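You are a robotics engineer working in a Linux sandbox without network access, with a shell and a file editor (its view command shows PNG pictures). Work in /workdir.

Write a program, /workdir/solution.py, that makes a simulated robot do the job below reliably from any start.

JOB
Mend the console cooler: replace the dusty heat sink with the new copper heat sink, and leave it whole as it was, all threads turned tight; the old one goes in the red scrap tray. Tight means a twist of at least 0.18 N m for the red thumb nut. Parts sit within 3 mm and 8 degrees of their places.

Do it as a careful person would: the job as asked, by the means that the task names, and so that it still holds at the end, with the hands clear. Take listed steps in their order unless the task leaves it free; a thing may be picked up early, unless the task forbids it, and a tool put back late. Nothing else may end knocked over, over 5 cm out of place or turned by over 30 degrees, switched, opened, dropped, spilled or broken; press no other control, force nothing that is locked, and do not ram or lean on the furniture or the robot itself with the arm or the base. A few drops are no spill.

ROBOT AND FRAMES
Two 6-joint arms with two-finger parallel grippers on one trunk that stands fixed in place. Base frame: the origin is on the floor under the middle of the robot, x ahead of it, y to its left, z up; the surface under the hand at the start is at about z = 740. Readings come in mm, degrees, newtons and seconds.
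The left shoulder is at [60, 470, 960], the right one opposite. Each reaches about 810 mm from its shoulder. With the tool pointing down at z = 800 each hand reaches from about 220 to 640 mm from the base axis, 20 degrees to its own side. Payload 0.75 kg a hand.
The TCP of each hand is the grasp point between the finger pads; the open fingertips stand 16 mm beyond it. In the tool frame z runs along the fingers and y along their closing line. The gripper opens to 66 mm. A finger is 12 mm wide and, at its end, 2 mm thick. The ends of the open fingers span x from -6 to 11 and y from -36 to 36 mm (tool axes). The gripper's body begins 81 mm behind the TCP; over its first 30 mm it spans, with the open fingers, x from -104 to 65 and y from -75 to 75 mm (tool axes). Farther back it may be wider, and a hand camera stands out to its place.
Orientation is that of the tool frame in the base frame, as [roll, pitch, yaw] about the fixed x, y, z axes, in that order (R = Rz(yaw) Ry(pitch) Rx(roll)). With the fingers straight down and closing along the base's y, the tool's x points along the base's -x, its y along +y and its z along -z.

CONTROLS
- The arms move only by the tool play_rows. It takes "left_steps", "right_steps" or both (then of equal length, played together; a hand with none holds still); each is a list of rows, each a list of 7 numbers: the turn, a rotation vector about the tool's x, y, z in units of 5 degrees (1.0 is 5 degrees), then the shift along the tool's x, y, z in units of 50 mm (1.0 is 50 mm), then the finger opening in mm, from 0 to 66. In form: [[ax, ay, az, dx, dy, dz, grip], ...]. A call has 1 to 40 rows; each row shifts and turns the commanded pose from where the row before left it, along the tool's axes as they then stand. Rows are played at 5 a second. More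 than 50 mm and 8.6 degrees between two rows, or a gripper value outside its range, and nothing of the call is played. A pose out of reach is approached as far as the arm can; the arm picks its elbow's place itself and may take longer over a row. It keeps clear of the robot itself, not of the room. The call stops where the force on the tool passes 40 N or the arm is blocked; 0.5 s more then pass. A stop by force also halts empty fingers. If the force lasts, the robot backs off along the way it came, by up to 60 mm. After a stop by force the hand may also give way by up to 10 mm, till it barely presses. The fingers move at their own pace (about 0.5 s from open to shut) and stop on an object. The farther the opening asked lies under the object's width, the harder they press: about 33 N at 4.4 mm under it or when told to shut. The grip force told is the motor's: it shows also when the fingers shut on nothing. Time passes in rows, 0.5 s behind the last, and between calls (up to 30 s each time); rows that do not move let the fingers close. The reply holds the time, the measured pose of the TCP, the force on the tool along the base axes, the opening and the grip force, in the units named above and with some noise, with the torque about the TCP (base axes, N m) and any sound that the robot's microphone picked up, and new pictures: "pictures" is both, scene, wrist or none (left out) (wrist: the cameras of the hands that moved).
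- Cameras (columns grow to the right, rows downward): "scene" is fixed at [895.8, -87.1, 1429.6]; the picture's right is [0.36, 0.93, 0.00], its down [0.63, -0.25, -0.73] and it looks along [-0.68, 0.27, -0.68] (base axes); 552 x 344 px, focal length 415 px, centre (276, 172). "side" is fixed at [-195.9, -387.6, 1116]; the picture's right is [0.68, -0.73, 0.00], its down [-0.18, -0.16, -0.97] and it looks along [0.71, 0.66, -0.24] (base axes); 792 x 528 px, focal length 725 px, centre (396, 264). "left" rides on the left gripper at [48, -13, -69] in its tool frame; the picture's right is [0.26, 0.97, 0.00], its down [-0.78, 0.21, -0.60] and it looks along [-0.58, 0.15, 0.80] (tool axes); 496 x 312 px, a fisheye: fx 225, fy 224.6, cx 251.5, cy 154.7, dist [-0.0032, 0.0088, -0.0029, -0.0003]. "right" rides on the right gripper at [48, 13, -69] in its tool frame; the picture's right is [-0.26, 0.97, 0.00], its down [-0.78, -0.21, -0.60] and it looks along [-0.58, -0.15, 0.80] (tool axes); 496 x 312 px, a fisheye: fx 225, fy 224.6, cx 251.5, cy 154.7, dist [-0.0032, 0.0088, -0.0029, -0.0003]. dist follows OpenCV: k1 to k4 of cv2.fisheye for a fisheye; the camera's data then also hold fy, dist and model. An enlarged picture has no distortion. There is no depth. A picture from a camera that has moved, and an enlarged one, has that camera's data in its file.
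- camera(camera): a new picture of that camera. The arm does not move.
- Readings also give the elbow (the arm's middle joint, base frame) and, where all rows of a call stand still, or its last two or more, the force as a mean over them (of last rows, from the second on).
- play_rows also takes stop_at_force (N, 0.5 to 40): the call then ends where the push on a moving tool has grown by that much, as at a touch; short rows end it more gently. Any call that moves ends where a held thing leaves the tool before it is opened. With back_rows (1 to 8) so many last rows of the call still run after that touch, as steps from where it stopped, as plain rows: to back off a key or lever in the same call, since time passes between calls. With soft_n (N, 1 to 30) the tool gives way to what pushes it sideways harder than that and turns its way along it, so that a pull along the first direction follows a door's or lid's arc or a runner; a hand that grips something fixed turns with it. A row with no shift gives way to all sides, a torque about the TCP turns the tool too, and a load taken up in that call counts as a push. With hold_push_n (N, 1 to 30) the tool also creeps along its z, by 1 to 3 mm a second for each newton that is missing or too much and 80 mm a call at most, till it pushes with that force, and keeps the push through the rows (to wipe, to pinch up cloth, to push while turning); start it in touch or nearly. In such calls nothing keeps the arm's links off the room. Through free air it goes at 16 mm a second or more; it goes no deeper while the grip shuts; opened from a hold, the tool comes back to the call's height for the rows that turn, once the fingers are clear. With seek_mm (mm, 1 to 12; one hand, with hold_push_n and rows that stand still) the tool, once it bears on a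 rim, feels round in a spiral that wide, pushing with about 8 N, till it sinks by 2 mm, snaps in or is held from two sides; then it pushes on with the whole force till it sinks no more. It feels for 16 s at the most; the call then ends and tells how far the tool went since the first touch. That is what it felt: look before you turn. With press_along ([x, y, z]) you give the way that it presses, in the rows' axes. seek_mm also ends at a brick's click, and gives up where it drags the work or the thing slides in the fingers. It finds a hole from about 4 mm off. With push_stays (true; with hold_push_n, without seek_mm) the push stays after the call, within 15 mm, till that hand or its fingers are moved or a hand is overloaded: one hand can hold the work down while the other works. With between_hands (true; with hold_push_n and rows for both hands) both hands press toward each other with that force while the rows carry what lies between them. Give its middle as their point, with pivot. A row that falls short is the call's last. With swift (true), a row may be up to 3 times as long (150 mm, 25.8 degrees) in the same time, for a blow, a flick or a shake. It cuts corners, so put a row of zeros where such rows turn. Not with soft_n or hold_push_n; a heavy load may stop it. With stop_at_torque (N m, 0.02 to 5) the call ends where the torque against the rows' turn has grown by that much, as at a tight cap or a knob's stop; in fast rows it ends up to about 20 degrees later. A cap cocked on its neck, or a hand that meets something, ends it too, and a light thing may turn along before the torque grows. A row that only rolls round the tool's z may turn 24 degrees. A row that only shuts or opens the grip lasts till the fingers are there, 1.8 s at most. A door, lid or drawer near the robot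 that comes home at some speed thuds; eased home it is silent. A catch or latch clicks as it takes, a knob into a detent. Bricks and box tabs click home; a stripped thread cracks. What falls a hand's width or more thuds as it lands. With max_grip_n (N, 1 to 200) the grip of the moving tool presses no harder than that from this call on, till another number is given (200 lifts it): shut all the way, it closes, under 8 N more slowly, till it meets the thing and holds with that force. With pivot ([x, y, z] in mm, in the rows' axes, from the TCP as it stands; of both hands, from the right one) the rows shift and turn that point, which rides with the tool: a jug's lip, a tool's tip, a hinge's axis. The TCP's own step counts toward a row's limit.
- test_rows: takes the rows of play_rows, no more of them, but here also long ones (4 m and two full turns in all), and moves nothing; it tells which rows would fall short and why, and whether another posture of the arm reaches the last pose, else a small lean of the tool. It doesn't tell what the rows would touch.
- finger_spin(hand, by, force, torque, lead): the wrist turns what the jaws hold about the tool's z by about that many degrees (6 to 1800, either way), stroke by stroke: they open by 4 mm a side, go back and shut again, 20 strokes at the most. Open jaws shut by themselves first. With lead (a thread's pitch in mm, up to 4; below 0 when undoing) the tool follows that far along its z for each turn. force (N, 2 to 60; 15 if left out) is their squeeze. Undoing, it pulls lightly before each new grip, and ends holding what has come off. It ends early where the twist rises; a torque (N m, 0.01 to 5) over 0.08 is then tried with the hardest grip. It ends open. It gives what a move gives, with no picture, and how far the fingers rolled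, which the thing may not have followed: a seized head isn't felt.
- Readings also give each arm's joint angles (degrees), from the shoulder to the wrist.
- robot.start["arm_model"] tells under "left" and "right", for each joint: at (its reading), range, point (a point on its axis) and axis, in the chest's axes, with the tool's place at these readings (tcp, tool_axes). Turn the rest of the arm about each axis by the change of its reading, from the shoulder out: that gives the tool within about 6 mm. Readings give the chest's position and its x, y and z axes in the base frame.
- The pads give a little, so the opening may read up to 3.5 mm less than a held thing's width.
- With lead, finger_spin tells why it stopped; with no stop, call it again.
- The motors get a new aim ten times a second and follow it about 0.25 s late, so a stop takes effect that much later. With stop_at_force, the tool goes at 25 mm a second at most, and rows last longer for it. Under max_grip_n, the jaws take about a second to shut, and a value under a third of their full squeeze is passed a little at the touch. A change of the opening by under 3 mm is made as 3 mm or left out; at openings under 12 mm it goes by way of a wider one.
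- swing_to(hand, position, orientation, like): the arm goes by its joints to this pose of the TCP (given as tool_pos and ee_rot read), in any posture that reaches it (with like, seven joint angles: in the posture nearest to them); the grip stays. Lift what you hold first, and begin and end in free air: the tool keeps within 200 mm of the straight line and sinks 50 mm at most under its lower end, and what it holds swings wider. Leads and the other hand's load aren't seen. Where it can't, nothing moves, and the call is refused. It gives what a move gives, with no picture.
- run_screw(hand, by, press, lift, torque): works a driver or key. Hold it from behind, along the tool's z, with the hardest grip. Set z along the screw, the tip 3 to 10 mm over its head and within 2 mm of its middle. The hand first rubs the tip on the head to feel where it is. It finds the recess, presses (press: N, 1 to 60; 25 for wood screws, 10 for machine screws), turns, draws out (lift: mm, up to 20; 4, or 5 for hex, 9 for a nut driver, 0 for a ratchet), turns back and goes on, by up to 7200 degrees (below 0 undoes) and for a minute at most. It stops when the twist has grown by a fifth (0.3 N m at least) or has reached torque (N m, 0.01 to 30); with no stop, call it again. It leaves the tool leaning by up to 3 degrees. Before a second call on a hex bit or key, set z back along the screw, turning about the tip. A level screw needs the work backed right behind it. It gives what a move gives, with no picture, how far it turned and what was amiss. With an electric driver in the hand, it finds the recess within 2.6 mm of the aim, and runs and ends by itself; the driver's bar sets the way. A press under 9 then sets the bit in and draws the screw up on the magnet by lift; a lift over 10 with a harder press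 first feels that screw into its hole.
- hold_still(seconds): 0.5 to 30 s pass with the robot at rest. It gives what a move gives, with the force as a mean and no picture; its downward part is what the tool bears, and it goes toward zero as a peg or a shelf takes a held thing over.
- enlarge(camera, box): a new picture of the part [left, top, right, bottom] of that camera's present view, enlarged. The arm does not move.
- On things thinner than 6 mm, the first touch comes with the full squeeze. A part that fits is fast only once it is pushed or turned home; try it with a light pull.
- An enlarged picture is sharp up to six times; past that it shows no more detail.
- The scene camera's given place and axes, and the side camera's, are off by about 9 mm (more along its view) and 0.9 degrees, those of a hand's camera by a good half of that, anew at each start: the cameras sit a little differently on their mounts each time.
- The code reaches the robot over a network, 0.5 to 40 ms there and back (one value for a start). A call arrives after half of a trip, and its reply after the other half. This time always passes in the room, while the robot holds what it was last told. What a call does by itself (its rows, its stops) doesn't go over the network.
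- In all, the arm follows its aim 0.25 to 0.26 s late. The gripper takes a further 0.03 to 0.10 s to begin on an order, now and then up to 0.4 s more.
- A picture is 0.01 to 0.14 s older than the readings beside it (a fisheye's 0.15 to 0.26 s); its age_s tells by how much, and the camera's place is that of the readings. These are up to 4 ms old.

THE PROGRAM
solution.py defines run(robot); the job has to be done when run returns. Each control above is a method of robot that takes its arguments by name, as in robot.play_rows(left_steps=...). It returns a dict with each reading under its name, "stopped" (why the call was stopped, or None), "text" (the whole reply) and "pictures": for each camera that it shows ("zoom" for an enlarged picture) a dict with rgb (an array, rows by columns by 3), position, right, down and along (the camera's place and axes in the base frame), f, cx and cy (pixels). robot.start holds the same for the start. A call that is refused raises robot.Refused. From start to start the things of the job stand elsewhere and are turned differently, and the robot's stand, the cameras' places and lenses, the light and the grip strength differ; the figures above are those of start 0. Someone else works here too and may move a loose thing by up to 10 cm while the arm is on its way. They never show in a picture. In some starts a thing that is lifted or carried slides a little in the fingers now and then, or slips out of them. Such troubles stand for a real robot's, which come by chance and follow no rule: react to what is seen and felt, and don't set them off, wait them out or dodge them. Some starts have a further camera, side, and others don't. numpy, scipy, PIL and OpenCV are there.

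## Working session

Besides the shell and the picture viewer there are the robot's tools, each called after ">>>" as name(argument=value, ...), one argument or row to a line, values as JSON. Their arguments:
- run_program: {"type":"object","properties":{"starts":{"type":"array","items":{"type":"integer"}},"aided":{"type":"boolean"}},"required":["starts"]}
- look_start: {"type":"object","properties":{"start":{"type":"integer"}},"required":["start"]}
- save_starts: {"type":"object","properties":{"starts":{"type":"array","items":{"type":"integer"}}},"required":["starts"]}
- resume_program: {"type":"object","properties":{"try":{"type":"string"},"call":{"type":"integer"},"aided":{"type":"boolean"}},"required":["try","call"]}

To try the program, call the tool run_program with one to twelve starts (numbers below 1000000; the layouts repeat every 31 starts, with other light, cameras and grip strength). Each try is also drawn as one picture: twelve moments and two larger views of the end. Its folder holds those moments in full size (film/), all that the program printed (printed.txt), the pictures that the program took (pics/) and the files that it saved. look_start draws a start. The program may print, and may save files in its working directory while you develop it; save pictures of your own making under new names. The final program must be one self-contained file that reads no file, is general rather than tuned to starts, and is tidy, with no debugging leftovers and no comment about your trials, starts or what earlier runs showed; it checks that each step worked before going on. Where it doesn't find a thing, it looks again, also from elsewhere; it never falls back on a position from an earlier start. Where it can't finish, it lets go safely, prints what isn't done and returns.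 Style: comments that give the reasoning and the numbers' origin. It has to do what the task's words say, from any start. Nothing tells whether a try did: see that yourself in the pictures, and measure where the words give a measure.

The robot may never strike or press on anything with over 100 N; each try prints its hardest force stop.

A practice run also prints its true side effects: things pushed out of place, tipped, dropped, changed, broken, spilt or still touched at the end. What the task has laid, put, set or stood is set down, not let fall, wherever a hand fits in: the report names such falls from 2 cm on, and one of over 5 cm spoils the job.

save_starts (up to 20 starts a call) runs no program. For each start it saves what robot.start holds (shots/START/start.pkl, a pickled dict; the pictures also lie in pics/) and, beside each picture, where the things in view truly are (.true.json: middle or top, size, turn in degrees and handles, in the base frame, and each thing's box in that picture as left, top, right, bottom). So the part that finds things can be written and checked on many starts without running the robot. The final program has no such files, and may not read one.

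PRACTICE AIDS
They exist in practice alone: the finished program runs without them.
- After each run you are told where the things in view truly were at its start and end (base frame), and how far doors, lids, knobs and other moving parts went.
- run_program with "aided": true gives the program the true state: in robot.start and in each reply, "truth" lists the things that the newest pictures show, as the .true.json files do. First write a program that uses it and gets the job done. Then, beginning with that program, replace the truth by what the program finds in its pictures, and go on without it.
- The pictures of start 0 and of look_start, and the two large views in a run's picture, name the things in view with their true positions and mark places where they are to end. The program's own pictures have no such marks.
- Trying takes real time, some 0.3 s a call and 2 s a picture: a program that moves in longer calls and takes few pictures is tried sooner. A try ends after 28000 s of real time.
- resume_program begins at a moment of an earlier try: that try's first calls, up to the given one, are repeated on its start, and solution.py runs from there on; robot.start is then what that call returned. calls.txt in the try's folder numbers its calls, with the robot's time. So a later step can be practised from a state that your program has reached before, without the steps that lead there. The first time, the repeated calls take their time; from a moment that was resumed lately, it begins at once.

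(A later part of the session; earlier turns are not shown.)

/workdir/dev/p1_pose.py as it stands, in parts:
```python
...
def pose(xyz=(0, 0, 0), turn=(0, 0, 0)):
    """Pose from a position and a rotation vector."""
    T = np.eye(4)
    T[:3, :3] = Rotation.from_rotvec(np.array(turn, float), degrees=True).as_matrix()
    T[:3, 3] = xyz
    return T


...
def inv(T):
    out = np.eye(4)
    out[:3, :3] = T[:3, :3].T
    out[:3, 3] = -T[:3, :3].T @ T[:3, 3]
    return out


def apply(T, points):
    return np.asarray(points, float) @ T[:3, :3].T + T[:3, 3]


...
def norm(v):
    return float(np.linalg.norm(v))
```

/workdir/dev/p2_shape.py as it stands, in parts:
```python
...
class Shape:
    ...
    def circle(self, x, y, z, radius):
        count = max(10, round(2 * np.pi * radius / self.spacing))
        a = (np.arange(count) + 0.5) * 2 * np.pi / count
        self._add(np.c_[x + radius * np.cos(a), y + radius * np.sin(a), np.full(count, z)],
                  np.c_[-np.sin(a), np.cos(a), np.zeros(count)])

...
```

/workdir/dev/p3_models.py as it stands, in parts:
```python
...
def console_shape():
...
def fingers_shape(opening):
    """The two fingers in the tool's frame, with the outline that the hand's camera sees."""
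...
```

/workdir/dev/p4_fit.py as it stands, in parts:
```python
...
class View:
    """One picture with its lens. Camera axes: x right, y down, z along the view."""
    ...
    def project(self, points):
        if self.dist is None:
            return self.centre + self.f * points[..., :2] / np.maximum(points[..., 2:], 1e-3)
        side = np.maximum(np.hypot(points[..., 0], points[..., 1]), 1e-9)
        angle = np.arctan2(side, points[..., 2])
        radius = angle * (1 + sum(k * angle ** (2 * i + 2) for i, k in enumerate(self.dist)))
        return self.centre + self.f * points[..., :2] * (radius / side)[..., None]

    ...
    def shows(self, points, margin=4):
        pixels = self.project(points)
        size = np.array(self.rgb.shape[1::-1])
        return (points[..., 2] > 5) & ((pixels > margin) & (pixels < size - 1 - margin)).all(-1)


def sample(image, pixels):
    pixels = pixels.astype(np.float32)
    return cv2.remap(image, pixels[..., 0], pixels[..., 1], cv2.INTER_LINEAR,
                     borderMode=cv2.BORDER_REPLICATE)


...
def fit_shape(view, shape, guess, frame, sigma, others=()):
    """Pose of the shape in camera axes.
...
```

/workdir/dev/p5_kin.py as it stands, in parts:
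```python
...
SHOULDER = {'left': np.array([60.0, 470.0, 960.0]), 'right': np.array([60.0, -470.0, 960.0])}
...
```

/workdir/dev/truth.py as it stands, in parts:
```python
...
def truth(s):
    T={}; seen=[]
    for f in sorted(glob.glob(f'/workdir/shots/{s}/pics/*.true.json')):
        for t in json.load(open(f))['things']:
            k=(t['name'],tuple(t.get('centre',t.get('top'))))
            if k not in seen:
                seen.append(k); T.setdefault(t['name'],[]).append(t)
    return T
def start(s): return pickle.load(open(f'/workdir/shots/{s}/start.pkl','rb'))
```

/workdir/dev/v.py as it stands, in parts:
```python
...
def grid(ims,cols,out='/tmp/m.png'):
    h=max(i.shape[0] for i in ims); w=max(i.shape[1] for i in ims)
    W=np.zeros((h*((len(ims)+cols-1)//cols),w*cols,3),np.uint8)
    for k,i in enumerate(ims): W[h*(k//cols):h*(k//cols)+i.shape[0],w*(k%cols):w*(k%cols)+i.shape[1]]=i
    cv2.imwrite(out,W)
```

```bash
cd /workdir/dev; cat x_log.py e_cal.py e7.py g16.py
```

```text
import pickle, time
np.set_printoptions(precision=2, suppress=True, linewidth=170)
LOG=[]
class Spy:
    "dev only: records every call"
    def __init__(s,robot): s.r=robot; s.start=robot.start; s.Refused=robot.Refused; s.note={}
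    def __getattr__(s,n):
        f=getattr(s.r,n)
        def g(**k):
            out=f(**k); LOG.append(dict(call=n,args=k,out=out,**s.note)); return out
        return g
def dump(): pickle.dump(LOG,open('log.pkl','wb'))
def reading(r,h):
    T=np.eye(4); T[:3,:3]=Rotation.from_euler('xyz',r[h+'_ee_rot'],degrees=True).as_matrix(); T[:3,3]=r[h+'_tool_pos']; return T
from scipy.optimize import least_squares
def down(p,yaw): return shift(*p)@rot_z(yaw)@rot_y(180)
def calibrate(A,C):
    con=console_shape(); st=stack_shape(); D=[]
    for k,(x,y,z,yw,ln) in enumerate(((0,-20,190,90,0),(-50,0,215,0,0),(60,-20,170,180,0),(0,-70,160,90,-10))):
        W=C@down((x,y,z),yw)@rot_y(ln)
        if abs(joints(A.side,W)[5])>170 or norm(wrist_of(A.side,W))>597: continue
        A.move(W,still=1)
        if k==0:
            v=A.picture((130,50,370,290)); T=inv(A.mount); s=fingers_shape(min(66,A.opening))
            for sg in ([7,7,7,.4,.4,.4],[2,2,2,.2,.2,.2]):
                f=fit_shape(v,s,T,T@shift(*A.mount[:3,3]),sg); T=f.T
            A.mount=inv(T); print('mount',A.mount[:3,3],f.share)
        v=A.picture((90,0,402,312)); T=inv(v.pose)@C; fr=inv(v.pose)@shift(*A.tool[:3,3])
        for sg in ([8,8,8,2.5,2.5,2.5],[3,3,3,1,1,1]):
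            f=fit_shape(v,con,T,fr,sg,[(st,T,1.0),(fingers_shape(66),inv(A.mount),2)]); T=f.T
        print('cal',f.share,f.count); D.append((A.read_q,T))
    def res(x):
        out=[]
        for q,T in D:
            tool=forward(A.side,q+x[:6]); meas=C@inv(T)@inv(A.mount@pose(x[6:9],x[9:12]))
            meas=C@pose(x[12:15],(0,0,x[15]))@inv(C)@meas
            out+=list(np.r_[meas[:3,3]-tool[:3,3],turn_of(meas@inv(tool))*3])
        return np.r_[out,x[:6]/5,x[6:9]/1,x[9:12]/.5,x[12:15]/.7,x[15]/.7]
    r=least_squares(res,np.zeros(16)); x=r.x; print('fit',x,np.abs(r.fun).max())
    A.zeros=x[:6]; A.mount=A.mount@pose(x[6:9],x[9:12]); return C@pose(x[12:15],(0,0,x[15]))
def rep(A,tag,T=None):
    r=A.reply; h=A.side
    print(tag,'t',r['time'],'' if T is None else six(inv(T)@A.tool),'F',r[h+'_force'],'T',r[h+'_wrist_torque'],'open',r[h+'_opening'],r[h+'_gripper_force'],r['stopped'] or '')
def extra(A): print('   TEXT',[l for l in A.reply['text'].split('\n') if not l.startswith(('left_','right_','chest','time'))])
def run(robot):
    robot=Spy(robot)
    try: work(robot)
    finally: dump()
def setup(robot):
    global T,h,A,O,C,B
    T={t['name']:t for t in robot.start['truth']}
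    c=np.array(T['clamp bar']['centre']); yaw=T['clamp bar']['yaw']
    h='left' if c[1]>0 else 'right'; o='right' if h=='left' else 'left'
    O=Arm(robot,o); A=Arm(robot,h); C=pose((*c[:2],752),(0,0,yaw))
    O.move(down([300,-400 if o=='right' else 400,1000],0))
    C=calibrate(A,C)
    B=pose((*T['beige job board']['centre'][:2],752),(0,0,T['beige job board']['yaw']))
def shot(tag,box=(110,10,390,290)):
    v=A.picture(box); LOG[-1].update(tag=tag,h=h,C=C,cam=A.camera,tool=A.tool,opening=A.opening,mount=A.mount); return v
def tru(*names):
    t=A.robot.camera(camera='scene')['truth']
    print('   TRUTH',[(x['name'][-7:],x['centre'],x['yaw'],x['tilt']) for x in t if any(n in x['name'] for n in names) and 'centre' in x and 'leaf' not in x['name']])
def descend(G,hs=(20,10,5,2,0)):
    for z in hs: A.move(shift(z=z)@G,step=5)
def rolled(T,q5): return T@rot_z(q5-joints(A.side,T)[5])
def roll(by,per=24,**k):
    n=int(np.ceil(abs(by)/per)); rows=[[0,0,by/n/5,0,0,0,A.grip]]*n
    A.take(A.robot.play_rows(**{h+'_steps':rows},**k)); A.aim=A.aim@rot_z(by)
    if A.reply['stopped']: A.aim=A.aim@rot_z(A.read_q[5]-joints(h,A.aim)[5])
def centre(): A.play([forward(h,A.read_q-A.lag.mean(0))])
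def nut_shape():
    s=Shape(1.0); s.circle(0,0,15,13.6); s.circle(0,0,15,3.7); s.post(0,0,13.4,5,14.9); return s
CON=console_shape(); STK=stack_shape(); NUT=nut_shape()
def look(tag,box=(100,0,400,300),wide=3):
    global C
    v=shot(tag,box); T=inv(v.pose)@C
    f=fit_shape(v,CON,T,T,[wide,wide,.4,.1,.1,wide/2],[(STK,T,3.0),(fingers_shape(A.opening),inv(A.mount),2)])
    N=v.pose@f.T; C=pose((*N[:2,3],C[2,3]),(0,0,yaw_of(N))); return v,f
def state(tag,T=None):
    r=A.reply; print(tag,'t',r['time'],'' if T is None else (inv(T)@A.tool)[:3,3],'F',r[h+'_force'],'o',A.opening,r['stopped'] or '')
def ok_roll(G):
    "the same grasp or its half turn, whichever keeps the roll in range"
    return G if abs(joints(h,G)[5])<150 else G@rot_z(180)
def carry(G,P,tag,open_to,up=60):
    A.move(shift(z=8)@G,step=2,free=False); state(' lift8',G); A.move(shift(z=up)@G,step=4); state(' lifted',G); shot(tag+' held')
    top=max(G[2,3]+up,900)
    A.move(shift(z=top-G[2,3])@G,shift(z=top-P[2,3])@P,shift(z=30)@P); descend(P,(10,4)); A.move(shift(z=-2)@P,step=2,free=False); state(' set',P)
    A.set_grip(open_to); A.move(shift(z=30)@P,step=6); A.set_grip(66); A.move(shift(z=100)@P)
def tour(tag,X,hs,n=5,box=(150,30,350,230)):
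    for k in range(n):
        W=X@down((0,0,hs[k%len(hs)]),k*360/n+10)@shift(-8 if k%2 else 12,0,0)
        q=joints(h,W)
        if abs(q[5])>168 or norm(wrist_of(h,W))>597: continue
        A.move(W); shot(tag,box); LOG[-1]['X']=X
def work(robot):
    setup(robot)
    table=lambda x,y,yw:B@pose((x,y,-12),(0,0,yw))
    for sx,X in ((-47.5,B@shift(-285,-95,0)),(47.5,table(-340,-90,0))):
        up=0
        def G(): return rolled(C@down((sx,0,105.5+up),0),165)
        A.move(shift(z=60)@G()); A.set_grip(40); descend(G())
        for k in range(7):
            if k: A.set_grip(38); A.roll_to(165)
            look('open')
            for i in range(3):
                if norm((inv(G())@A.tool)[:2,3])<.7 and abs((inv(G())@A.tool)[2,3])<1.2: break
                A.move(G(),step=4)
            A.set_grip(0,max_grip_n=25 if k==0 else 12); A.roll_to(-167); up=min(6,up+1.15)
        g=A.tool; state('nut off')
        carry(g,rolled(X@down((0,0,18.5),0),0),'nut',40,30); tru('nut')
        if sx<0: tour('nut',X,(35,50),4,(190,60,310,180))
    tour('bar on',C,(125,140),5)
    for tag,z0,dz,X,op in (('bar',78,17.5,B@pose((-200,-95,0)),30),('fan',63,19,table(-350,40,0),66),('collar',51,18,B@pose((-235,-40,0)),66),('sink',19,35,B@pose((-245,55,4)),66)):
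        grasp=down((2.5,0,dz),0); G=C@shift(z=z0)@grasp
        if abs(joints(h,G)[5])>150: grasp=rot_z(180)@grasp; G=C@shift(z=z0)@grasp
        A.move(shift(z=100)@G,shift(z=45)@G); look(tag+' hover'); G=C@shift(z=z0)@grasp
        A.set_grip(op); descend(G); state(tag+' down',G); shot(tag+' down'); A.set_grip(0,max_grip_n=20); state(' shut',G)
        carry(G,X@grasp,tag,op); tru(tag,'console')
        tour(tag,X,(dz+35,dz+55),5)
        A.move(shift(z=900-A.tool[2,3])@A.tool)
        tour('after '+tag,C,(120,135),4 if tag!='sink' else 7)
        A.move(shift(z=30)@A.tool)
from bundle import *
log=pickle.load(open('../runs/014_start0/log.pkl','rb'))
def con(G):
    s=console_shape(); s.spacing=2
    for k,z in (('so',G['sz']),('si',G['sz']),('sub',G['subz']),('lid',G['lidz'])): s.outline(rect(0,0,G[k],G[k]),z)
    m=(G['so']+G['si'])/4; w=(G['so']-G['si'])/2
    for r in (rect(m,0,w,G['so']),rect(-m,0,w,G['so']),rect(0,m,G['so'],w),rect(0,-m,G['so'],w)): s.block(r,15,G['sz'])
    for x in (-G['sx'],G['sx']): s.post(x,0,G['sr'],20,G['st']-1.5); s.circle(x,0,G['st'],G['tr'])
    return s
def bar(G):
    s=Shape(1.5); s.prism(rect(0,0,118,16),0,9); s.block(rect(0,0,118,16),0,9)
    for x in (-G['hx'],G['hx']): s.circle(x,0,9,G['hr'])
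    return s
def fan(G):
    s=Shape(1.5); s.prism(rect(0,0,50,50),0,15); s.block(rect(0,0,50,50),0,min(G['hubz'],G['stz'],15)-.2)
    for x,y in rect(0,0,2*G['hx'],2*G['hx']): s.circle(x,y,15,G['hr'])
    s.circle(0,0,15,G['bore']); s.circle(0,0,G['hubz'],G['hub']); s.circle(0,0,G['stz'],G['st'])
    return s
def collar(G):
    s=Shape(1.5); s.prism(rect(0,0,54,54),0,12); s.block(rect(0,0,54,54),0,12); s.circle(0,0,12,G['bore'])
    for k in (1,-1):
        r=rect(k*(57.5+27)/2,0,57.5-27,G['aw']); s.prism(r,G['a0'],G['ah']); s.block(r,G['a0'],G['ah']); s.circle(k*G['hx'],0,G['ah'],G['hr'])
        s.post(k*G['px'],k*G['px'],G['pr'],12,17.5)
    return s
def sink(G):
    s=Shape(1.5); n=11; s.block(rect(0,0,54,54),0,32); s.outline(rect(0,0,54,54),0)
    for c in rect(0,0,54,54): s.line((*c,0),(*c,32))
    for k in range(n):
        x=-27+G['t']/2+k*(54-G['t'])/(n-1)
        for d in (-1,1): s.line((x+d*G['t']/2,-27,32),(x+d*G['t']/2,27,32))
    return s
def nut(G):
    s=Shape(.7); a=np.radians(np.arange(18)*20.)
    pts=np.array([(r*np.cos(b+np.radians(d)),r*np.sin(b+np.radians(d))) for b in a for d,r in ((-G['w'],G['R']),(G['w'],G['R']),(10-G['w2'],G['r']),(10+G['w2'],G['r']))])
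    s.outline(pts,15); s.outline(pts,G['z0']); s.block(ngon(0,0,G['r']),G['z0'],15); s.circle(0,0,15,G['hr']); return s
JOBS=dict(
 con=(con,dict(so=62,si=57,sz=25,sub=40,subz=16.5,lid=30,lidz=19,sx=47.5,sr=3,st=98,tr=2.2),('after sink',),None),
 bar=(bar,dict(hx=47.5,hr=3.75),('bar',),None),
 fan=(fan,dict(hx=20,hr=2.75,bore=23,hub=10,hubz=14,st=8.5,stz=14.2),('fan',),None),
 collar=(collar,dict(bore=21,aw=20,ah=7,a0=0,hx=47.5,hr=3.75,px=20,pr=2),('collar',),None),
 sink=(sink,dict(t=1.6),('sink',),None),
 nut=(nut,dict(R=14,r=13,w=2,w2=2.1,z0=5,hr=3.6),('nut',),None))
ims=[]
for name in sys.argv[1:]:
    mk,G,tags,_=JOBS[name]; obs=[]
    for l in log:
        if l.get('tag') not in tags: continue
        v=View(l['out']['pictures']['zoom']); oth=[(fingers_shape(l['opening']),inv(l['mount']),1.5)]; best=None
        for yw in (range(0,20,4) if name=='nut' else (0,)):
            T=inv(l['cam'])@l['X']@rot_z(yw)
            f=fit_shape(v,mk(G),T,T,[2.5,2.5,.7,.3,.3,2],oth)
            if best is None or f.share>best.share: best=f
        print(name,'%.2f'%best.share,six(inv(l['X'])@l['cam']@best.T)); obs.append(dict(view=v,T=best.T,others=oth))
    for w in (3,2,1.5,1.2,1.0): G=bundle(obs,mk,G,list(G),width=w,posesig=(1,1,.5,.3,.3,1),verbose=w==1.0)
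    for o in obs[:2]: ims.append(draw(o['view'],[(mk(G),o['T'],o['others'])],1.3,np.clip((cv2.resize(o['view'].rgb[...,::-1],None,fx=1.3,fy=1.3)/230.)**.65*255,0,255).astype(np.uint8)))
grid(ims,3)
```

```bash
cd /workdir/dev; cat bundle.py v.py show.py ls_log.py mont.py truth.py reach2.py; cat ../runs/014_start0/printed.txt | head -120
```

```text
from v import *
def bundle(obs,make,G,keys,iters=4,prior=None,width=1.2,posesig=(5,5,5,3,3,3),verbose=True):
    """obs: list of dict(view,T,others,[frame],[pose index 'k'],[make]); refines G[keys] and the poses."""
    G=dict(G); G0=dict(G)
    ks=sorted({o.get('k',i) for i,o in enumerate(obs)},key=str)
    n=len(keys); N=n+6*len(ks)
    for it in range(iters):
        H=np.zeros((N,N)); b=np.zeros(N); shares=[]; cache={}
        for i,o in enumerate(obs):
            mk=o.get('make',make)
            if mk not in cache: cache[mk]=(mk(G),[mk({**G,k:G[k]+1e-3}) for k in keys])
            s,sk=cache[mk]
            v,T=o['view'],o['T']; p,t,keep=seen_edges(v,s,T,o['others'])
            fr=o.get('frame',T); o['fr']=fr
            if len(p)<5: continue
            c=Crossings(v,p,t,fr,8)
            J=np.zeros((len(p),N)); eye=inv(T)[:3,3]
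            for j,s2 in enumerate(sk):
                p2=s2.edges_from(eye)[0]
                if len(p2)==len(keep): J[:,j]=((v.project(apply(T,p2[keep]))-c.pixels)*c.normal).sum(1)/1e-3
            a=n+6*ks.index(o.get('k',i)); J[:,a:a+6]=c.slope
            wh,w=c.nearest(np.zeros(6),width); shares.append(w.mean()); o['res']=(wh,w,p,keep)
            H+=J.T*w@J; b+=J.T*w@wh
        ps=np.array([1/(prior or {}).get(k,3.)**2 for k in keys]+[1/x**2 for x in posesig]*len(ks))
        H+=np.diag(ps); b[:n]-=ps[:n]*[G[k]-G0[k] for k in keys]
        d=np.linalg.solve(H,b)
        for j,k in enumerate(keys): G[k]+=d[j]
        for i,o in enumerate(obs):
            a=n+6*ks.index(o.get('k',i)); o['T']=o['fr']@pose(d[a:a+3],d[a+3:a+6])@inv(o['fr'])@o['T']
    sd=np.sqrt(np.diag(np.linalg.inv(H)))
    if verbose: print('share %.3f'%np.mean(shares),', '.join('%s=%.2f(%.2f)'%(k,G[k],sd[j]) for j,k in enumerate(keys)))
    return G
import pickle,sys,glob,json,os
for _f in sorted(glob.glob('/workdir/dev/p[0-5]_*.py')): exec(compile(open(_f).read(),_f,'exec'))
np.set_printoptions(precision=2,suppress=True,linewidth=170)
def reading(r,h):
    T=np.eye(4); T[:3,:3]=Rotation.from_euler('xyz',r[h+'_ee_rot'],degrees=True).as_matrix(); T[:3,3]=r[h+'_tool_pos']; return T
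def draw(view,items,scale=2,img=None):
    im=cv2.resize(view.rgb[...,::-1],None,fx=scale,fy=scale,interpolation=cv2.INTER_CUBIC) if img is None else img
    for (shape,T,others),col in zip(items,[(0,255,0),(255,0,255),(0,255,255),(255,255,0),(0,128,255),(255,128,0),(0,0,255)]*3):
        p,t,_=seen_edges(view,shape,T,others)
        for u in view.project(p): cv2.circle(im,tuple(np.rint(((u+.5)*scale-.5)*16).astype(int)),14,col,-1,cv2.LINE_AA,4)
    return im
def grid(ims,cols,out='/tmp/m.png'):
    h=max(i.shape[0] for i in ims); w=max(i.shape[1] for i in ims)
    W=np.zeros((h*((len(ims)+cols-1)//cols),w*cols,3),np.uint8)
    for k,i in enumerate(ims): W[h*(k//cols):h*(k//cols)+i.shape[0],w*(k%cols):w*(k%cols)+i.shape[1]]=i
    cv2.imwrite(out,W)
from v import *
log=pickle.load(open(sys.argv[1]+'/log.pkl','rb')); ims=[]
for i in map(int,sys.argv[3:]):
    l=log[i]; im=list(l['out']['pictures'].values())[0]['rgb'][...,::-1].copy(); im=np.clip((im/255.)**.7*255,0,255).astype(np.uint8); cv2.putText(im,'%d %s'%(i,l.get('tag')),(4,14),0,.5,(0,255,255),1,cv2.LINE_AA); ims.append(im)
grid(ims,int(sys.argv[2]))
from v import *
log=pickle.load(open(sys.argv[1]+'/log.pkl','rb'))
ims=[]
for i,l in enumerate(log):
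    if l.get('tag') and (len(sys.argv)<4 or any(t in l['tag'] for t in sys.argv[3:])) and l['out'].get('pictures'):
        im=list(l['out']['pictures'].values())[0]['rgb'][...,::-1].copy(); cv2.putText(im,'%d %s'%(i,l['tag']),(4,14),0,.5,(0,255,255),1,cv2.LINE_AA); ims.append(im)
grid(ims,int(sys.argv[2])); print(len(ims))
import sys
from PIL import Image, ImageDraw
def mont(files,cols=3,out='/tmp/m.png',scale=1):
    ims=[Image.open(f).convert('RGB') for f in files]
    w=max(i.width for i in ims);h=max(i.height for i in ims)
    W=Image.new('RGB',(w*cols,h*((len(ims)+cols-1)//cols)))
    for k,i in enumerate(ims):
        ImageDraw.Draw(i).text((3,3),files[k].split('/')[-1],fill=(255,255,0))
        W.paste(i,(w*(k%cols),h*(k//cols)))
    if scale!=1: W=W.resize((int(W.width*scale),int(W.height*scale)),Image.LANCZOS)
    W.save(out)
if __name__=='__main__':
    mont(sys.argv[2:],int(sys.argv[1]))
import json,pickle,glob,numpy as np
def truth(s):
    T={}; seen=[]
    for f in sorted(glob.glob(f'/workdir/shots/{s}/pics/*.true.json')):
        for t in json.load(open(f))['things']:
            k=(t['name'],tuple(t.get('centre',t.get('top'))))
            if k not in seen:
                seen.append(k); T.setdefault(t['name'],[]).append(t)
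    return T
def start(s): return pickle.load(open(f'/workdir/shots/{s}/start.pkl','rb'))
from truth import *
L=np.array([60,470]);R=np.array([60,-470])
for s in range(31):
    T=truth(s); g=lambda n,i=0:np.array(T[n][i]['centre'][:2])
    d=lambda p:'(%4d,%4d) L%3d R%3d'%(*p,np.linalg.norm(p-L),np.linalg.norm(p-R))
    b=T['beige job board'][0]
    print('%2d'%s,'brd(%4d,%4d)%5d'%(*b['centre'][:2],b['yaw']),'| con',d(g('clamp bar')),'%4d'%T['clamp bar'][0]['yaw'],'| cu',d(g('copper heat sink')),'| tray',d(g('red scrap tray')))
mount [ 44.91  -3.9  -56.34] 0.9700835431535643
cal 0.8964887856066548 771
cal 0.9003633615015534 868
cal 0.8766963879952578 783
cal 0.9011116468862393 499
fit [ 1.16 -0.65  1.06 -3.36 -0.6   1.72 -0.18 -0.09  0.01 -0.15  0.13  0.16  0.13  0.09  0.03 -0.02] 0.6711745401399063
nut off t 120.6  F [-8.4, 9.6, 3.1] o 26.6 
 lift8 t 122.2 [ 0.57 -0.19 -7.05] F [-0.1, 0.0, -5.9] o 26.6 
 lifted t 124.0 [  1.44   0.1  -29.58] F [-0.2, 1.2, -5.5] o 26.6 
 set t 135.2 [ 0.05 -1.82  1.37] F [-2.8, -0.6, 11.9] o 26.8 
   TRUTH [('umb nut', [268.0, 347.0, 759.0], -107.0, 0), ('umb nut', [377.0, 54.0, 846.0], -86.0, 0)]
nut off t 260.6  F [-0.7, 0.8, 3.8] o 26.8 
 lift8 t 262.1 [-0.74  0.59 -2.7 ] F [0.7, -0.4, -5.7] o 26.8 
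 lifted t 264.1 [ -1.03   0.59 -25.61] F [2.7, -3.0, -5.4] o 26.8 
 set t 275.5 [ 0.29 -1.35  0.46] F [-6.2, 0.1, 11.9] o 26.8 
   TRUTH [('umb nut', [268.0, 347.0, 759.0], -107.0, 0), ('umb nut', [274.0, 403.0, 747.0], -63.0, 0)]
bar down t 313.0 [-0.55  0.3  -0.23] F [3.2, -2.8, 2.0] o 29.8 
 shut t 315.6 [-0.26 -0.23  0.74] F [-1.3, 3.1, 2.0] o 15.2 
 lift8 t 317.2 [ 0.49  0.19 -4.29] F [-0.4, -0.1, -6.2] o 15.2 
 lifted t 320.5 [ -0.93  -0.35 -56.04] F [1.6, -1.1, -6.1] o 15.2 
 set t 328.3 [-1.67 -0.16  0.41] F [-1.9, 2.5, 11.6] o 15.2 
   TRUTH [('console', [367.0, 102.0, 801.0], -87.0, 0), ('amp bar', [267.0, 262.0, 756.0], -91.0, 0)]
fan down t 386.5 [ 0.21  0.77 -0.61] F [-3.2, 5.5, 2.0] o 66.0 
 shut t 389.1 [-0.37  0.65 -0.61] F [-5.8, 6.6, 0.2] o 49.2 
 lift8 t 390.4 [ 0.57 -0.9  -5.05] F [0.3, -0.5, -6.6] o 49.2 
 lifted t 393.8 [  2.05   0.06 -56.87] F [0.0, -1.1, -5.4] o 49.2 
 set t 402.6 [-2.21 -0.93 -1.04] F [-6.7, -0.3, 13.1] o 49.2 
   TRUTH [('console', [367.0, 102.0, 801.0], -87.0, 0), ('sor fan', [405.0, 410.0, 747.0], -92.0, 0)]
collar down t 467.5 [0.51 0.54 0.33] F [1.8, -1.8, 3.2] o 66.0 
 shut t 470.1 [1.21 0.7  1.41] F [3.3, -3.6, 5.2] o 53.2 
 lift8 t 471.6 [ 1.03 -0.92 -5.62] F [-0.5, 0.1, -6.2] o 53.2 
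 lifted t 474.9 [  1.05  -1.56 -58.1 ] F [0.1, -1.0, -6.5] o 53.2 
 set t 482.7 [-1.18 -0.88  1.25] F [2.4, -1.7, 13.2] o 53.2 
   TRUTH [('console', [367.0, 102.0, 801.0], -87.0, 0), (' collar', [322.0, 296.0, 762.0], -90.0, 0)]
sink down t 541.0 [-0.63 -0.14 -0.3 ] F [-5.0, 7.2, 1.7] o 66.0 
 shut t 543.6 [-2.44  0.19 -0.41] F [-2.9, 3.9, 1.8] o 53.6 
 lift8 t 544.9 [-1.53 -0.6  -1.8 ] F [9.1, -13.7, -7.2] o 53.6 
 lifted t 548.5 [  5.17   0.8  -51.83] F [0.8, -1.6, -7.4] o 53.6 
 set t 556.3 [-3.27  1.29 -0.5 ] F [2.8, -2.0, 10.3] o 53.6 
   TRUTH [('console', [367.0, 102.0, 801.0], -87.0, 0), ('at sink', [449.0, -75.0, 768.0], -17.0, 0), ('at sink', [419.0, 305.0, 772.0], -92.0, 0)]
```

View /workdir/start0/pics/000_scene.png

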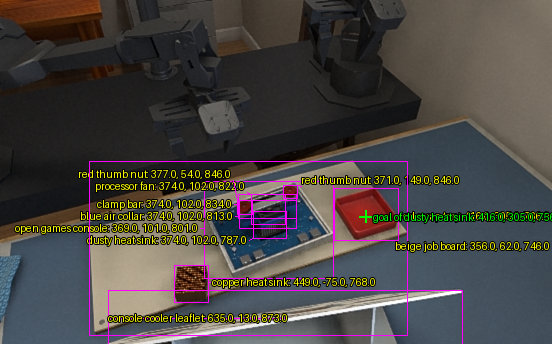

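```bash
cd /workdir/dev; python3 reach2.py; python3 - <<'E'
import pickle
log=pickle.load(open('../runs/014_start0/log.pkl','rb'))
print([(i,l['tag']) for i,l in enumerate(log) if l.get('tag')])
E
```

```text
 0 brd( 356,  62)  -91 | con ( 374, 102) L483 R652  -86 | cu ( 449, -75) L669 R554 | tray ( 416, 305) L392 R852
 1 brd( 354,-130) -138 | con ( 396,-121) L679 R484 -140 | cu ( 290,-320) L822 R274 | tray ( 571,  -6) L698 R690
 2 brd( 375,   3)  -96 | con ( 360,  -2) L559 R555  -91 | cu ( 398,-171) L724 R451 | tray ( 455, 241) L456 R813
 3 brd( 418,-193) -140 | con ( 433,-164) L735 R482 -146 | cu ( 322,-398) L906 R271 | tray ( 641, -77) L797 R701
 4 brd( 382,  22)  -90 | con ( 380,  59) L520 R618  -79 | cu ( 458,-110) L703 R536 | tray ( 438, 266) L429 R827
 5 brd( 321,-184) -133 | con ( 362,-131) L672 R454 -133 | cu ( 273,-431) L925 R216 | tray ( 529, -43) L695 R634
 6 brd( 360,-144) -136 | con ( 357,-163) L699 R427 -142 | cu ( 266,-387) L881 R222 | tray ( 574, -12) L704 R688
 7 brd( 352,-153) -132 | con ( 390,-130) L684 R473 -125 | cu ( 297,-288) L794 R298 | tray ( 558,  -9) L690 R678
 8 brd( 383,-181) -132 | con ( 374,-174) L716 R431 -124 | cu ( 293,-453) L951 R233 | tray ( 588, -36) L731 R683
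 9 brd( 379,   8)  -85 | con ( 381,  66) L516 R624  -82 | cu ( 484,-102) L712 R561 | tray ( 411, 257) L410 R807
10 brd( 333,-150) -139 | con ( 384,-132) L683 R468 -135 | cu ( 295,-289) L794 R296 | tray ( 554, -32) L704 R660
11 brd( 385,  17)  -95 | con ( 377,   6) L561 R571 -105 | cu ( 493,-239) L830 R490 | tray ( 461, 256) L454 R829
12 brd( 355,  34)  -95 | con ( 346,  63) L497 R604  -90 | cu ( 446,-211) L782 R464 | tray ( 431, 273) L420 R830
13 brd( 368,  53)  -92 | con ( 369, 103) L479 R651  -94 | cu ( 377, -57) L614 R520 | tray ( 429, 297) L407 R851
14 brd( 369,  17)  -88 | con ( 365,  48) L520 R601 -102 | cu ( 444,-132) L714 R511 | tray ( 416, 264) L411 R815
15 brd( 361,  34)  -96 | con ( 364,  80) L494 R628  -88 | cu ( 435,-125) L703 R509 | tray ( 440, 272) L428 R833
16 brd( 365,  11)  -84 | con ( 383,  38) L539 R601  -87 | cu ( 473,-139) L735 R529 | tray ( 396, 260) L396 R803
17 brd( 340,-169) -135 | con ( 365,-138) L680 R450 -133 | cu ( 258,-270) L766 R281 | tray ( 553, -36) L706 R656
18 brd( 459,  56)  -91 | con ( 460,  58) L574 R662  -86 | cu ( 534,-162) L790 R565 | tray ( 517, 301) L487 R896
19 brd( 399,  47)  -90 | con ( 392,  86) L507 R647  -97 | cu ( 528,-213) L827 R533 | tray ( 453, 292) L431 R857
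20 brd( 347, -18)  -92 | con ( 371,  26) L542 R585  -94 | cu ( 431,-177) L745 R472 | tray ( 411, 225) L428 R778
21 brd( 357,  -1)  -91 | con ( 373,  25) L544 R585  -94 | cu ( 356,-146) L683 R438 | tray ( 416, 243) L422 R796
22 brd( 367,  36)  -89 | con ( 362,  28) L535 R582  -87 | cu ( 464,-182) L767 R496 | tray ( 420, 281) L406 R832
23 brd( 388,  59)  -95 | con ( 378,  37) L537 R598  -87 | cu ( 484,-210) L801 R497 | tray ( 464, 298) L439 R867
24 brd( 364,  61)  -91 | con ( 358,  69) L499 R615  -89 | cu ( 473, -93) L698 R559 | tray ( 425, 304) L400 R855
25 brd( 331,-181) -134 | con ( 355,-136) L673 R445 -138 | cu ( 244,-445) L933 R185 | tray ( 540, -41) L701 R643
26 brd( 384,  87)  -92 | con ( 366,  72) L502 R622  -84 | cu ( 471,-107) L708 R548 | tray ( 449, 329) L413 R888
27 brd( 348,  -8)  -89 | con ( 349, -25) L573 R530  -94 | cu ( 445,-221) L791 R458 | tray ( 398, 238) L409 R784
28 brd( 388,  26)  -86 | con ( 376,  29) L542 R590  -94 | cu ( 500,-135) L748 R553 | tray ( 424, 274) L413 R828
29 brd( 381,  29)  -86 | con ( 375,  24) L546 R585  -97 | cu ( 453,-146) L730 R509 | tray ( 418, 278) L406 R829
30 brd( 406,-116) -126 | con ( 409,-122) L687 R492 -114 | cu ( 354,-321) L843 R329 | tray ( 595,  49) L680 R745
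[(23, 'open'), (30, 'open'), (37, 'open'), (44, 'open'), (51, 'open'), (58, 'open'), (67, 'open'), (76, 'nut held'), (88, 'nut'), (91, 'nut'), (94, 'nut'), (97, 'nut'), (106, 'open'), (115, 'open'), (124, 'open'), (132, 'open'), (139, 'open'), (148, 'open'), (157, 'open'), (165, 'nut held'), (177, 'bar on'), (180, 'bar on'), (183, 'bar on'), (186, 'bar on'), (189, 'bar hover'), (197, 'bar down'), (202, 'bar held'), (214, 'bar'), (217, 'bar'), (220, 'bar'), (223, 'bar'), (227, 'after bar'), (230, 'after bar'), (233, 'after bar'), (236, 'after bar'), (240, 'fan hover'), (248, 'fan down'), (253, 'fan held'), (265, 'fan'), (268, 'fan'), (271, 'fan'), (274, 'fan'), (278, 'fan'), (282, 'after fan'), (285, 'after fan'), (288, 'after fan'), (291, 'after fan'), (295, 'collar hover'), (303, 'collar down'), (308, 'collar held'), (320, 'collar'), (323, 'collar'), (326, 'collar'), (329, 'collar'), (333, 'after collar'), (336, 'after collar'), (339, 'after collar'), (342, 'after collar'), (346, 'sink hover'), (354, 'sink down'), (359, 'sink held'), (371, 'sink'), (374, 'sink'), (377, 'sink'), (380, 'sink'), (384, 'sink'), (388, 'after sink'), (391, 'after sink'), (394, 'after sink'), (397, 'after sink'), (400, 'after sink'), (403, 'after sink')]
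```

```bash
cd /workdir/dev; python3 - <<'E'
from v import *
log=pickle.load(open('../runs/014_start0/log.pkl','rb')); ims=[]
for i in (346,354,359,388,394,403):
    l=log[i]; im=list(l['out']['pictures'].values())[0]['rgb'][...,::-1].copy(); im=np.clip((im/255.)**.7*255,0,255).astype(np.uint8); cv2.putText(im,'%d %s'%(i,l.get('tag')),(4,14),0,.5,(0,255,255),1,cv2.LINE_AA); ims.append(im); print(im.shape)
grid(ims,3)
E
```

```text
(496, 496, 3)
(496, 496, 3)
(496, 496, 3)
(496, 496, 3)
(496, 496, 3)
(496, 496, 3)
```

View /tmp/m.png

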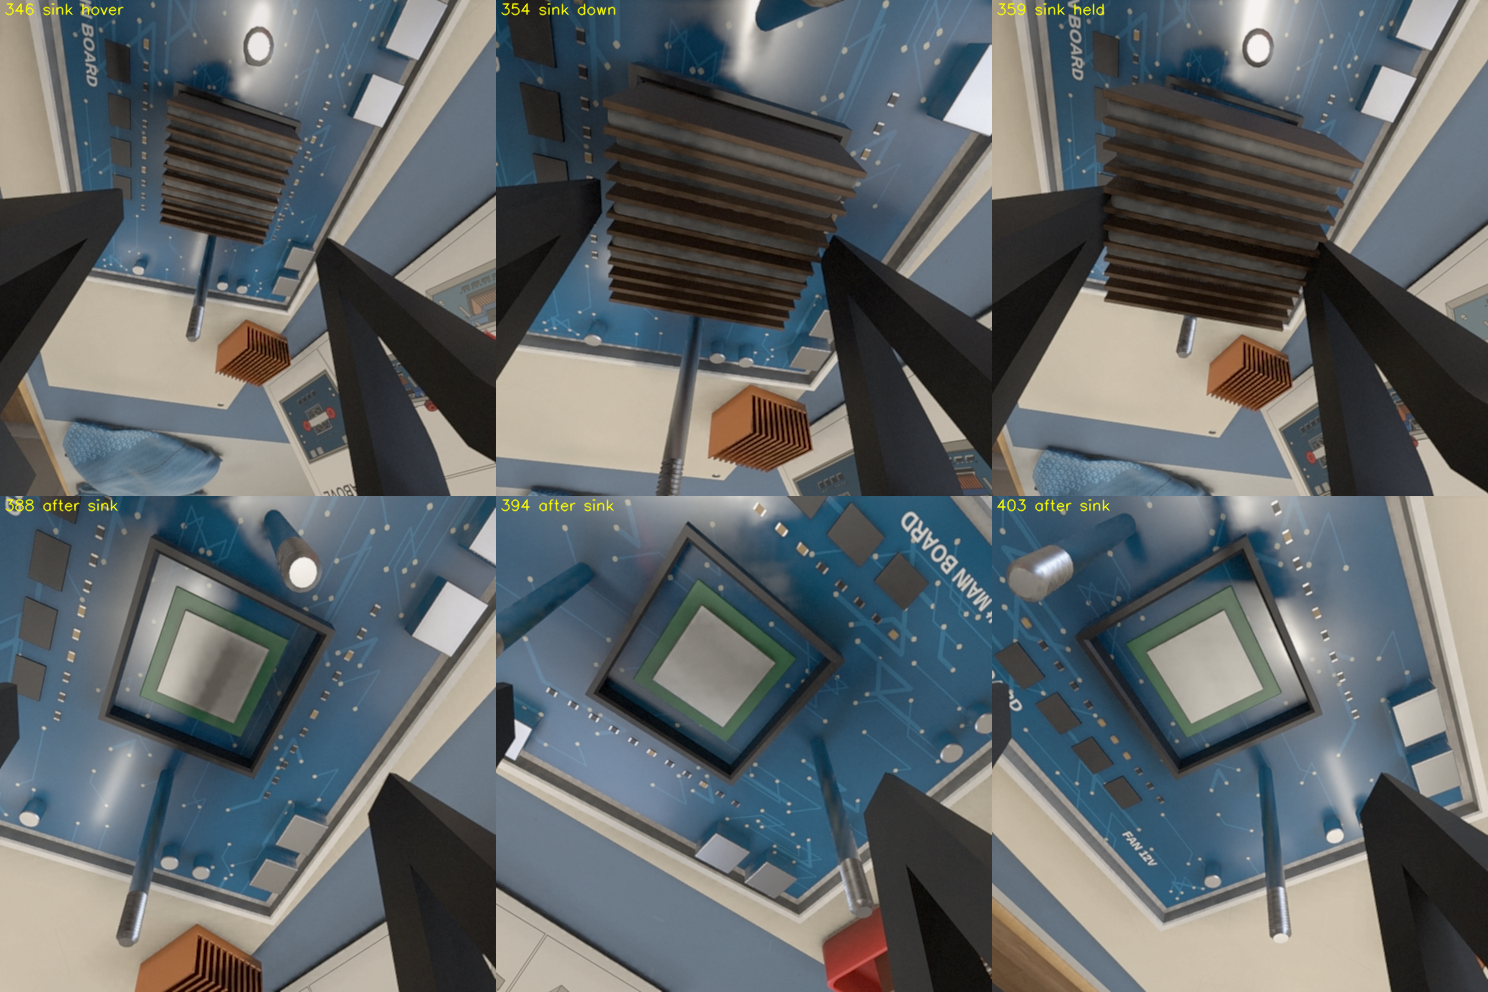

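```bash
cd /workdir/dev; python3 - <<'E'
from v import *
log=pickle.load(open('../runs/014_start0/log.pkl','rb')); ims=[]
con=console_shape()
# rectified top view of the socket at z=24.1
for i in (388,391,394,397,400,403):
    l=log[i]; v=View(l['out']['pictures']['zoom']); T=inv(l['cam'])@l['X']
    f=fit_shape(v,con,T,T,[2.5,2.5,.7,.3,.3,2],[(fingers_shape(l['opening']),inv(l['mount']),1.5)])
    g=np.mgrid[-35:35:.14,-35:35:.14]; P=np.stack([g[1],-g[0],np.full_like(g[0],24.1)],-1)
    im=sample(v.rgb,v.project(apply(f.T,P)))[...,::-1]; im=np.clip((im/255.)**.55*255,0,255).astype(np.uint8).copy()
    for r in (27,30.5):
        a=int(round((35-r)/.14)); b=int(round((35+r)/.14))
        for x in range(a,b,25):
            for p in ((x,a),(x,b),(a,x),(b,x)): cv2.circle(im,p,1,(0,255,0),-1)
    ims.append(im)
grid(ims,3)
E
```

```text
(no output)
```

View /tmp/m.png

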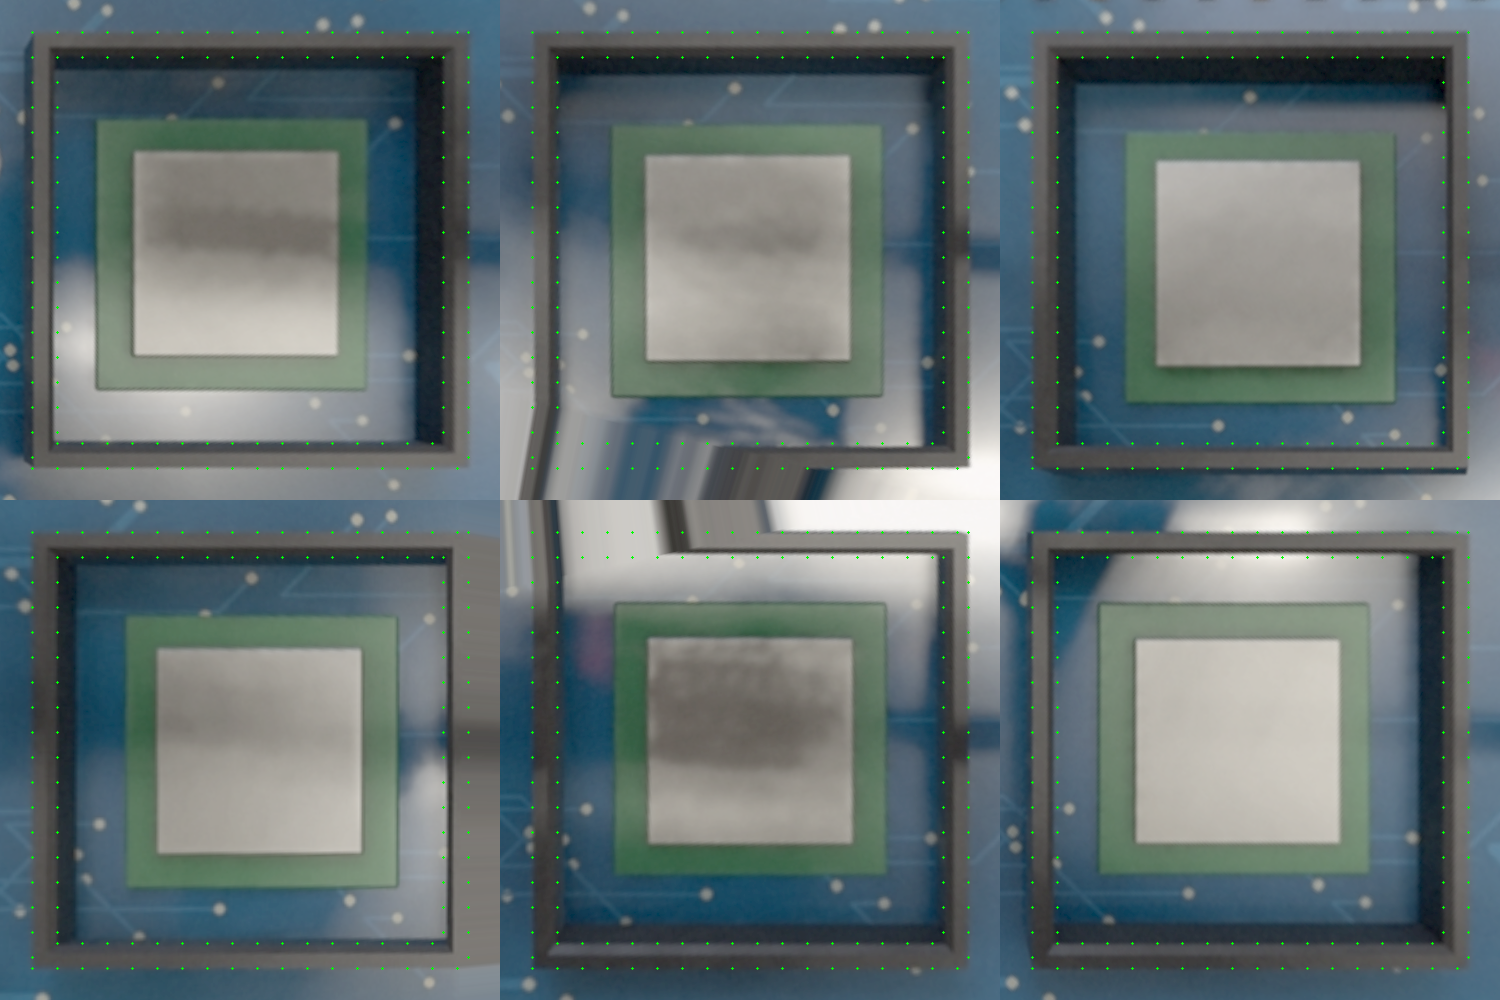

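```bash
cd /workdir/dev; cat > g17.py <<'E'
from v import *
from truth import *
ims=[]
for s in map(int,sys.argv[1:]):
    T=truth(s); st=start(s); b=T['beige job board'][0]; B=pose((*b['centre'][:2],746),(0,0,b['yaw']))
    v=View(st['pictures']['scene']); g=np.mgrid[330:-250:-2.4,-600:600:2.4]; P=apply(B,np.stack([g[1],g[0],0*g[0]],-1))
    c=apply(inv(v.told),P); im=sample(v.rgb,v.project(c))[...,::-1].copy(); im[~v.shows(c,0)]=0
    for h,col in (('left',(0,255,0)),('right',(0,255,255))):
        d=np.linalg.norm(P[...,:2]-SHOULDER[h][:2],axis=-1); im[np.abs(d-585)<1.3]=col
    cv2.putText(im,'%d %s'%(s,'side' if 'side' in st['pictures'] else ''),(4,14),0,.5,(0,255,255),1,cv2.LINE_AA); ims.append(im)
grid(ims,3)
E
python3 g17.py 0 1 2 3 4 5 9 11 13 18 19 24 26 27 30; python3 - <<'E'
import pickle
s=pickle.load(open('/workdir/shots/0/start.pkl','rb'))
print([j['range'] for j in s['arm_model']['left']['joints']] if 'joints' in s['arm_model']['left'] else s['arm_model']['left'])
E
```

```text
{'at': [37.97, -3.72, 0.01, 88.87, 0.09, 95.7, 37.84], 'range': [[-175.0, 175.0], [-104.0, 70.0], [0.0, 0.0], [2.0, 178.0], [-175.0, 175.0], [-105.0, 126.0], [-175.0, 175.0]], 'point': [[60.0, 470.0, -48.1], [60.0, 470.0, 0.0], [60.0, 470.0, 0.0], [91.5, 445.4, 303.2], [248.6, 322.8, 320.1], [327.2, 261.5, 328.6], [325.9, 262.4, 223.8]], 'axis': [[0.0, 0.0, -1.0], [0.6152, 0.7884, 0.0], [0.0, 0.0, 0.0], [0.6152, 0.7884, 0.0], [-0.7856, 0.613, -0.0845], [0.6153, 0.7883, -0.0015], [0.0126, -0.008, 0.9999]], 'slides': [False, False, False, False, False, False, False], 'tcp': [324.7, 263.1, 128.9], 'tool_axes': [[-0.9999, 0.0016, 0.0118], [0.0017, 1.0, 0.0079], [-0.0118, 0.008, -0.9999]]}
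```

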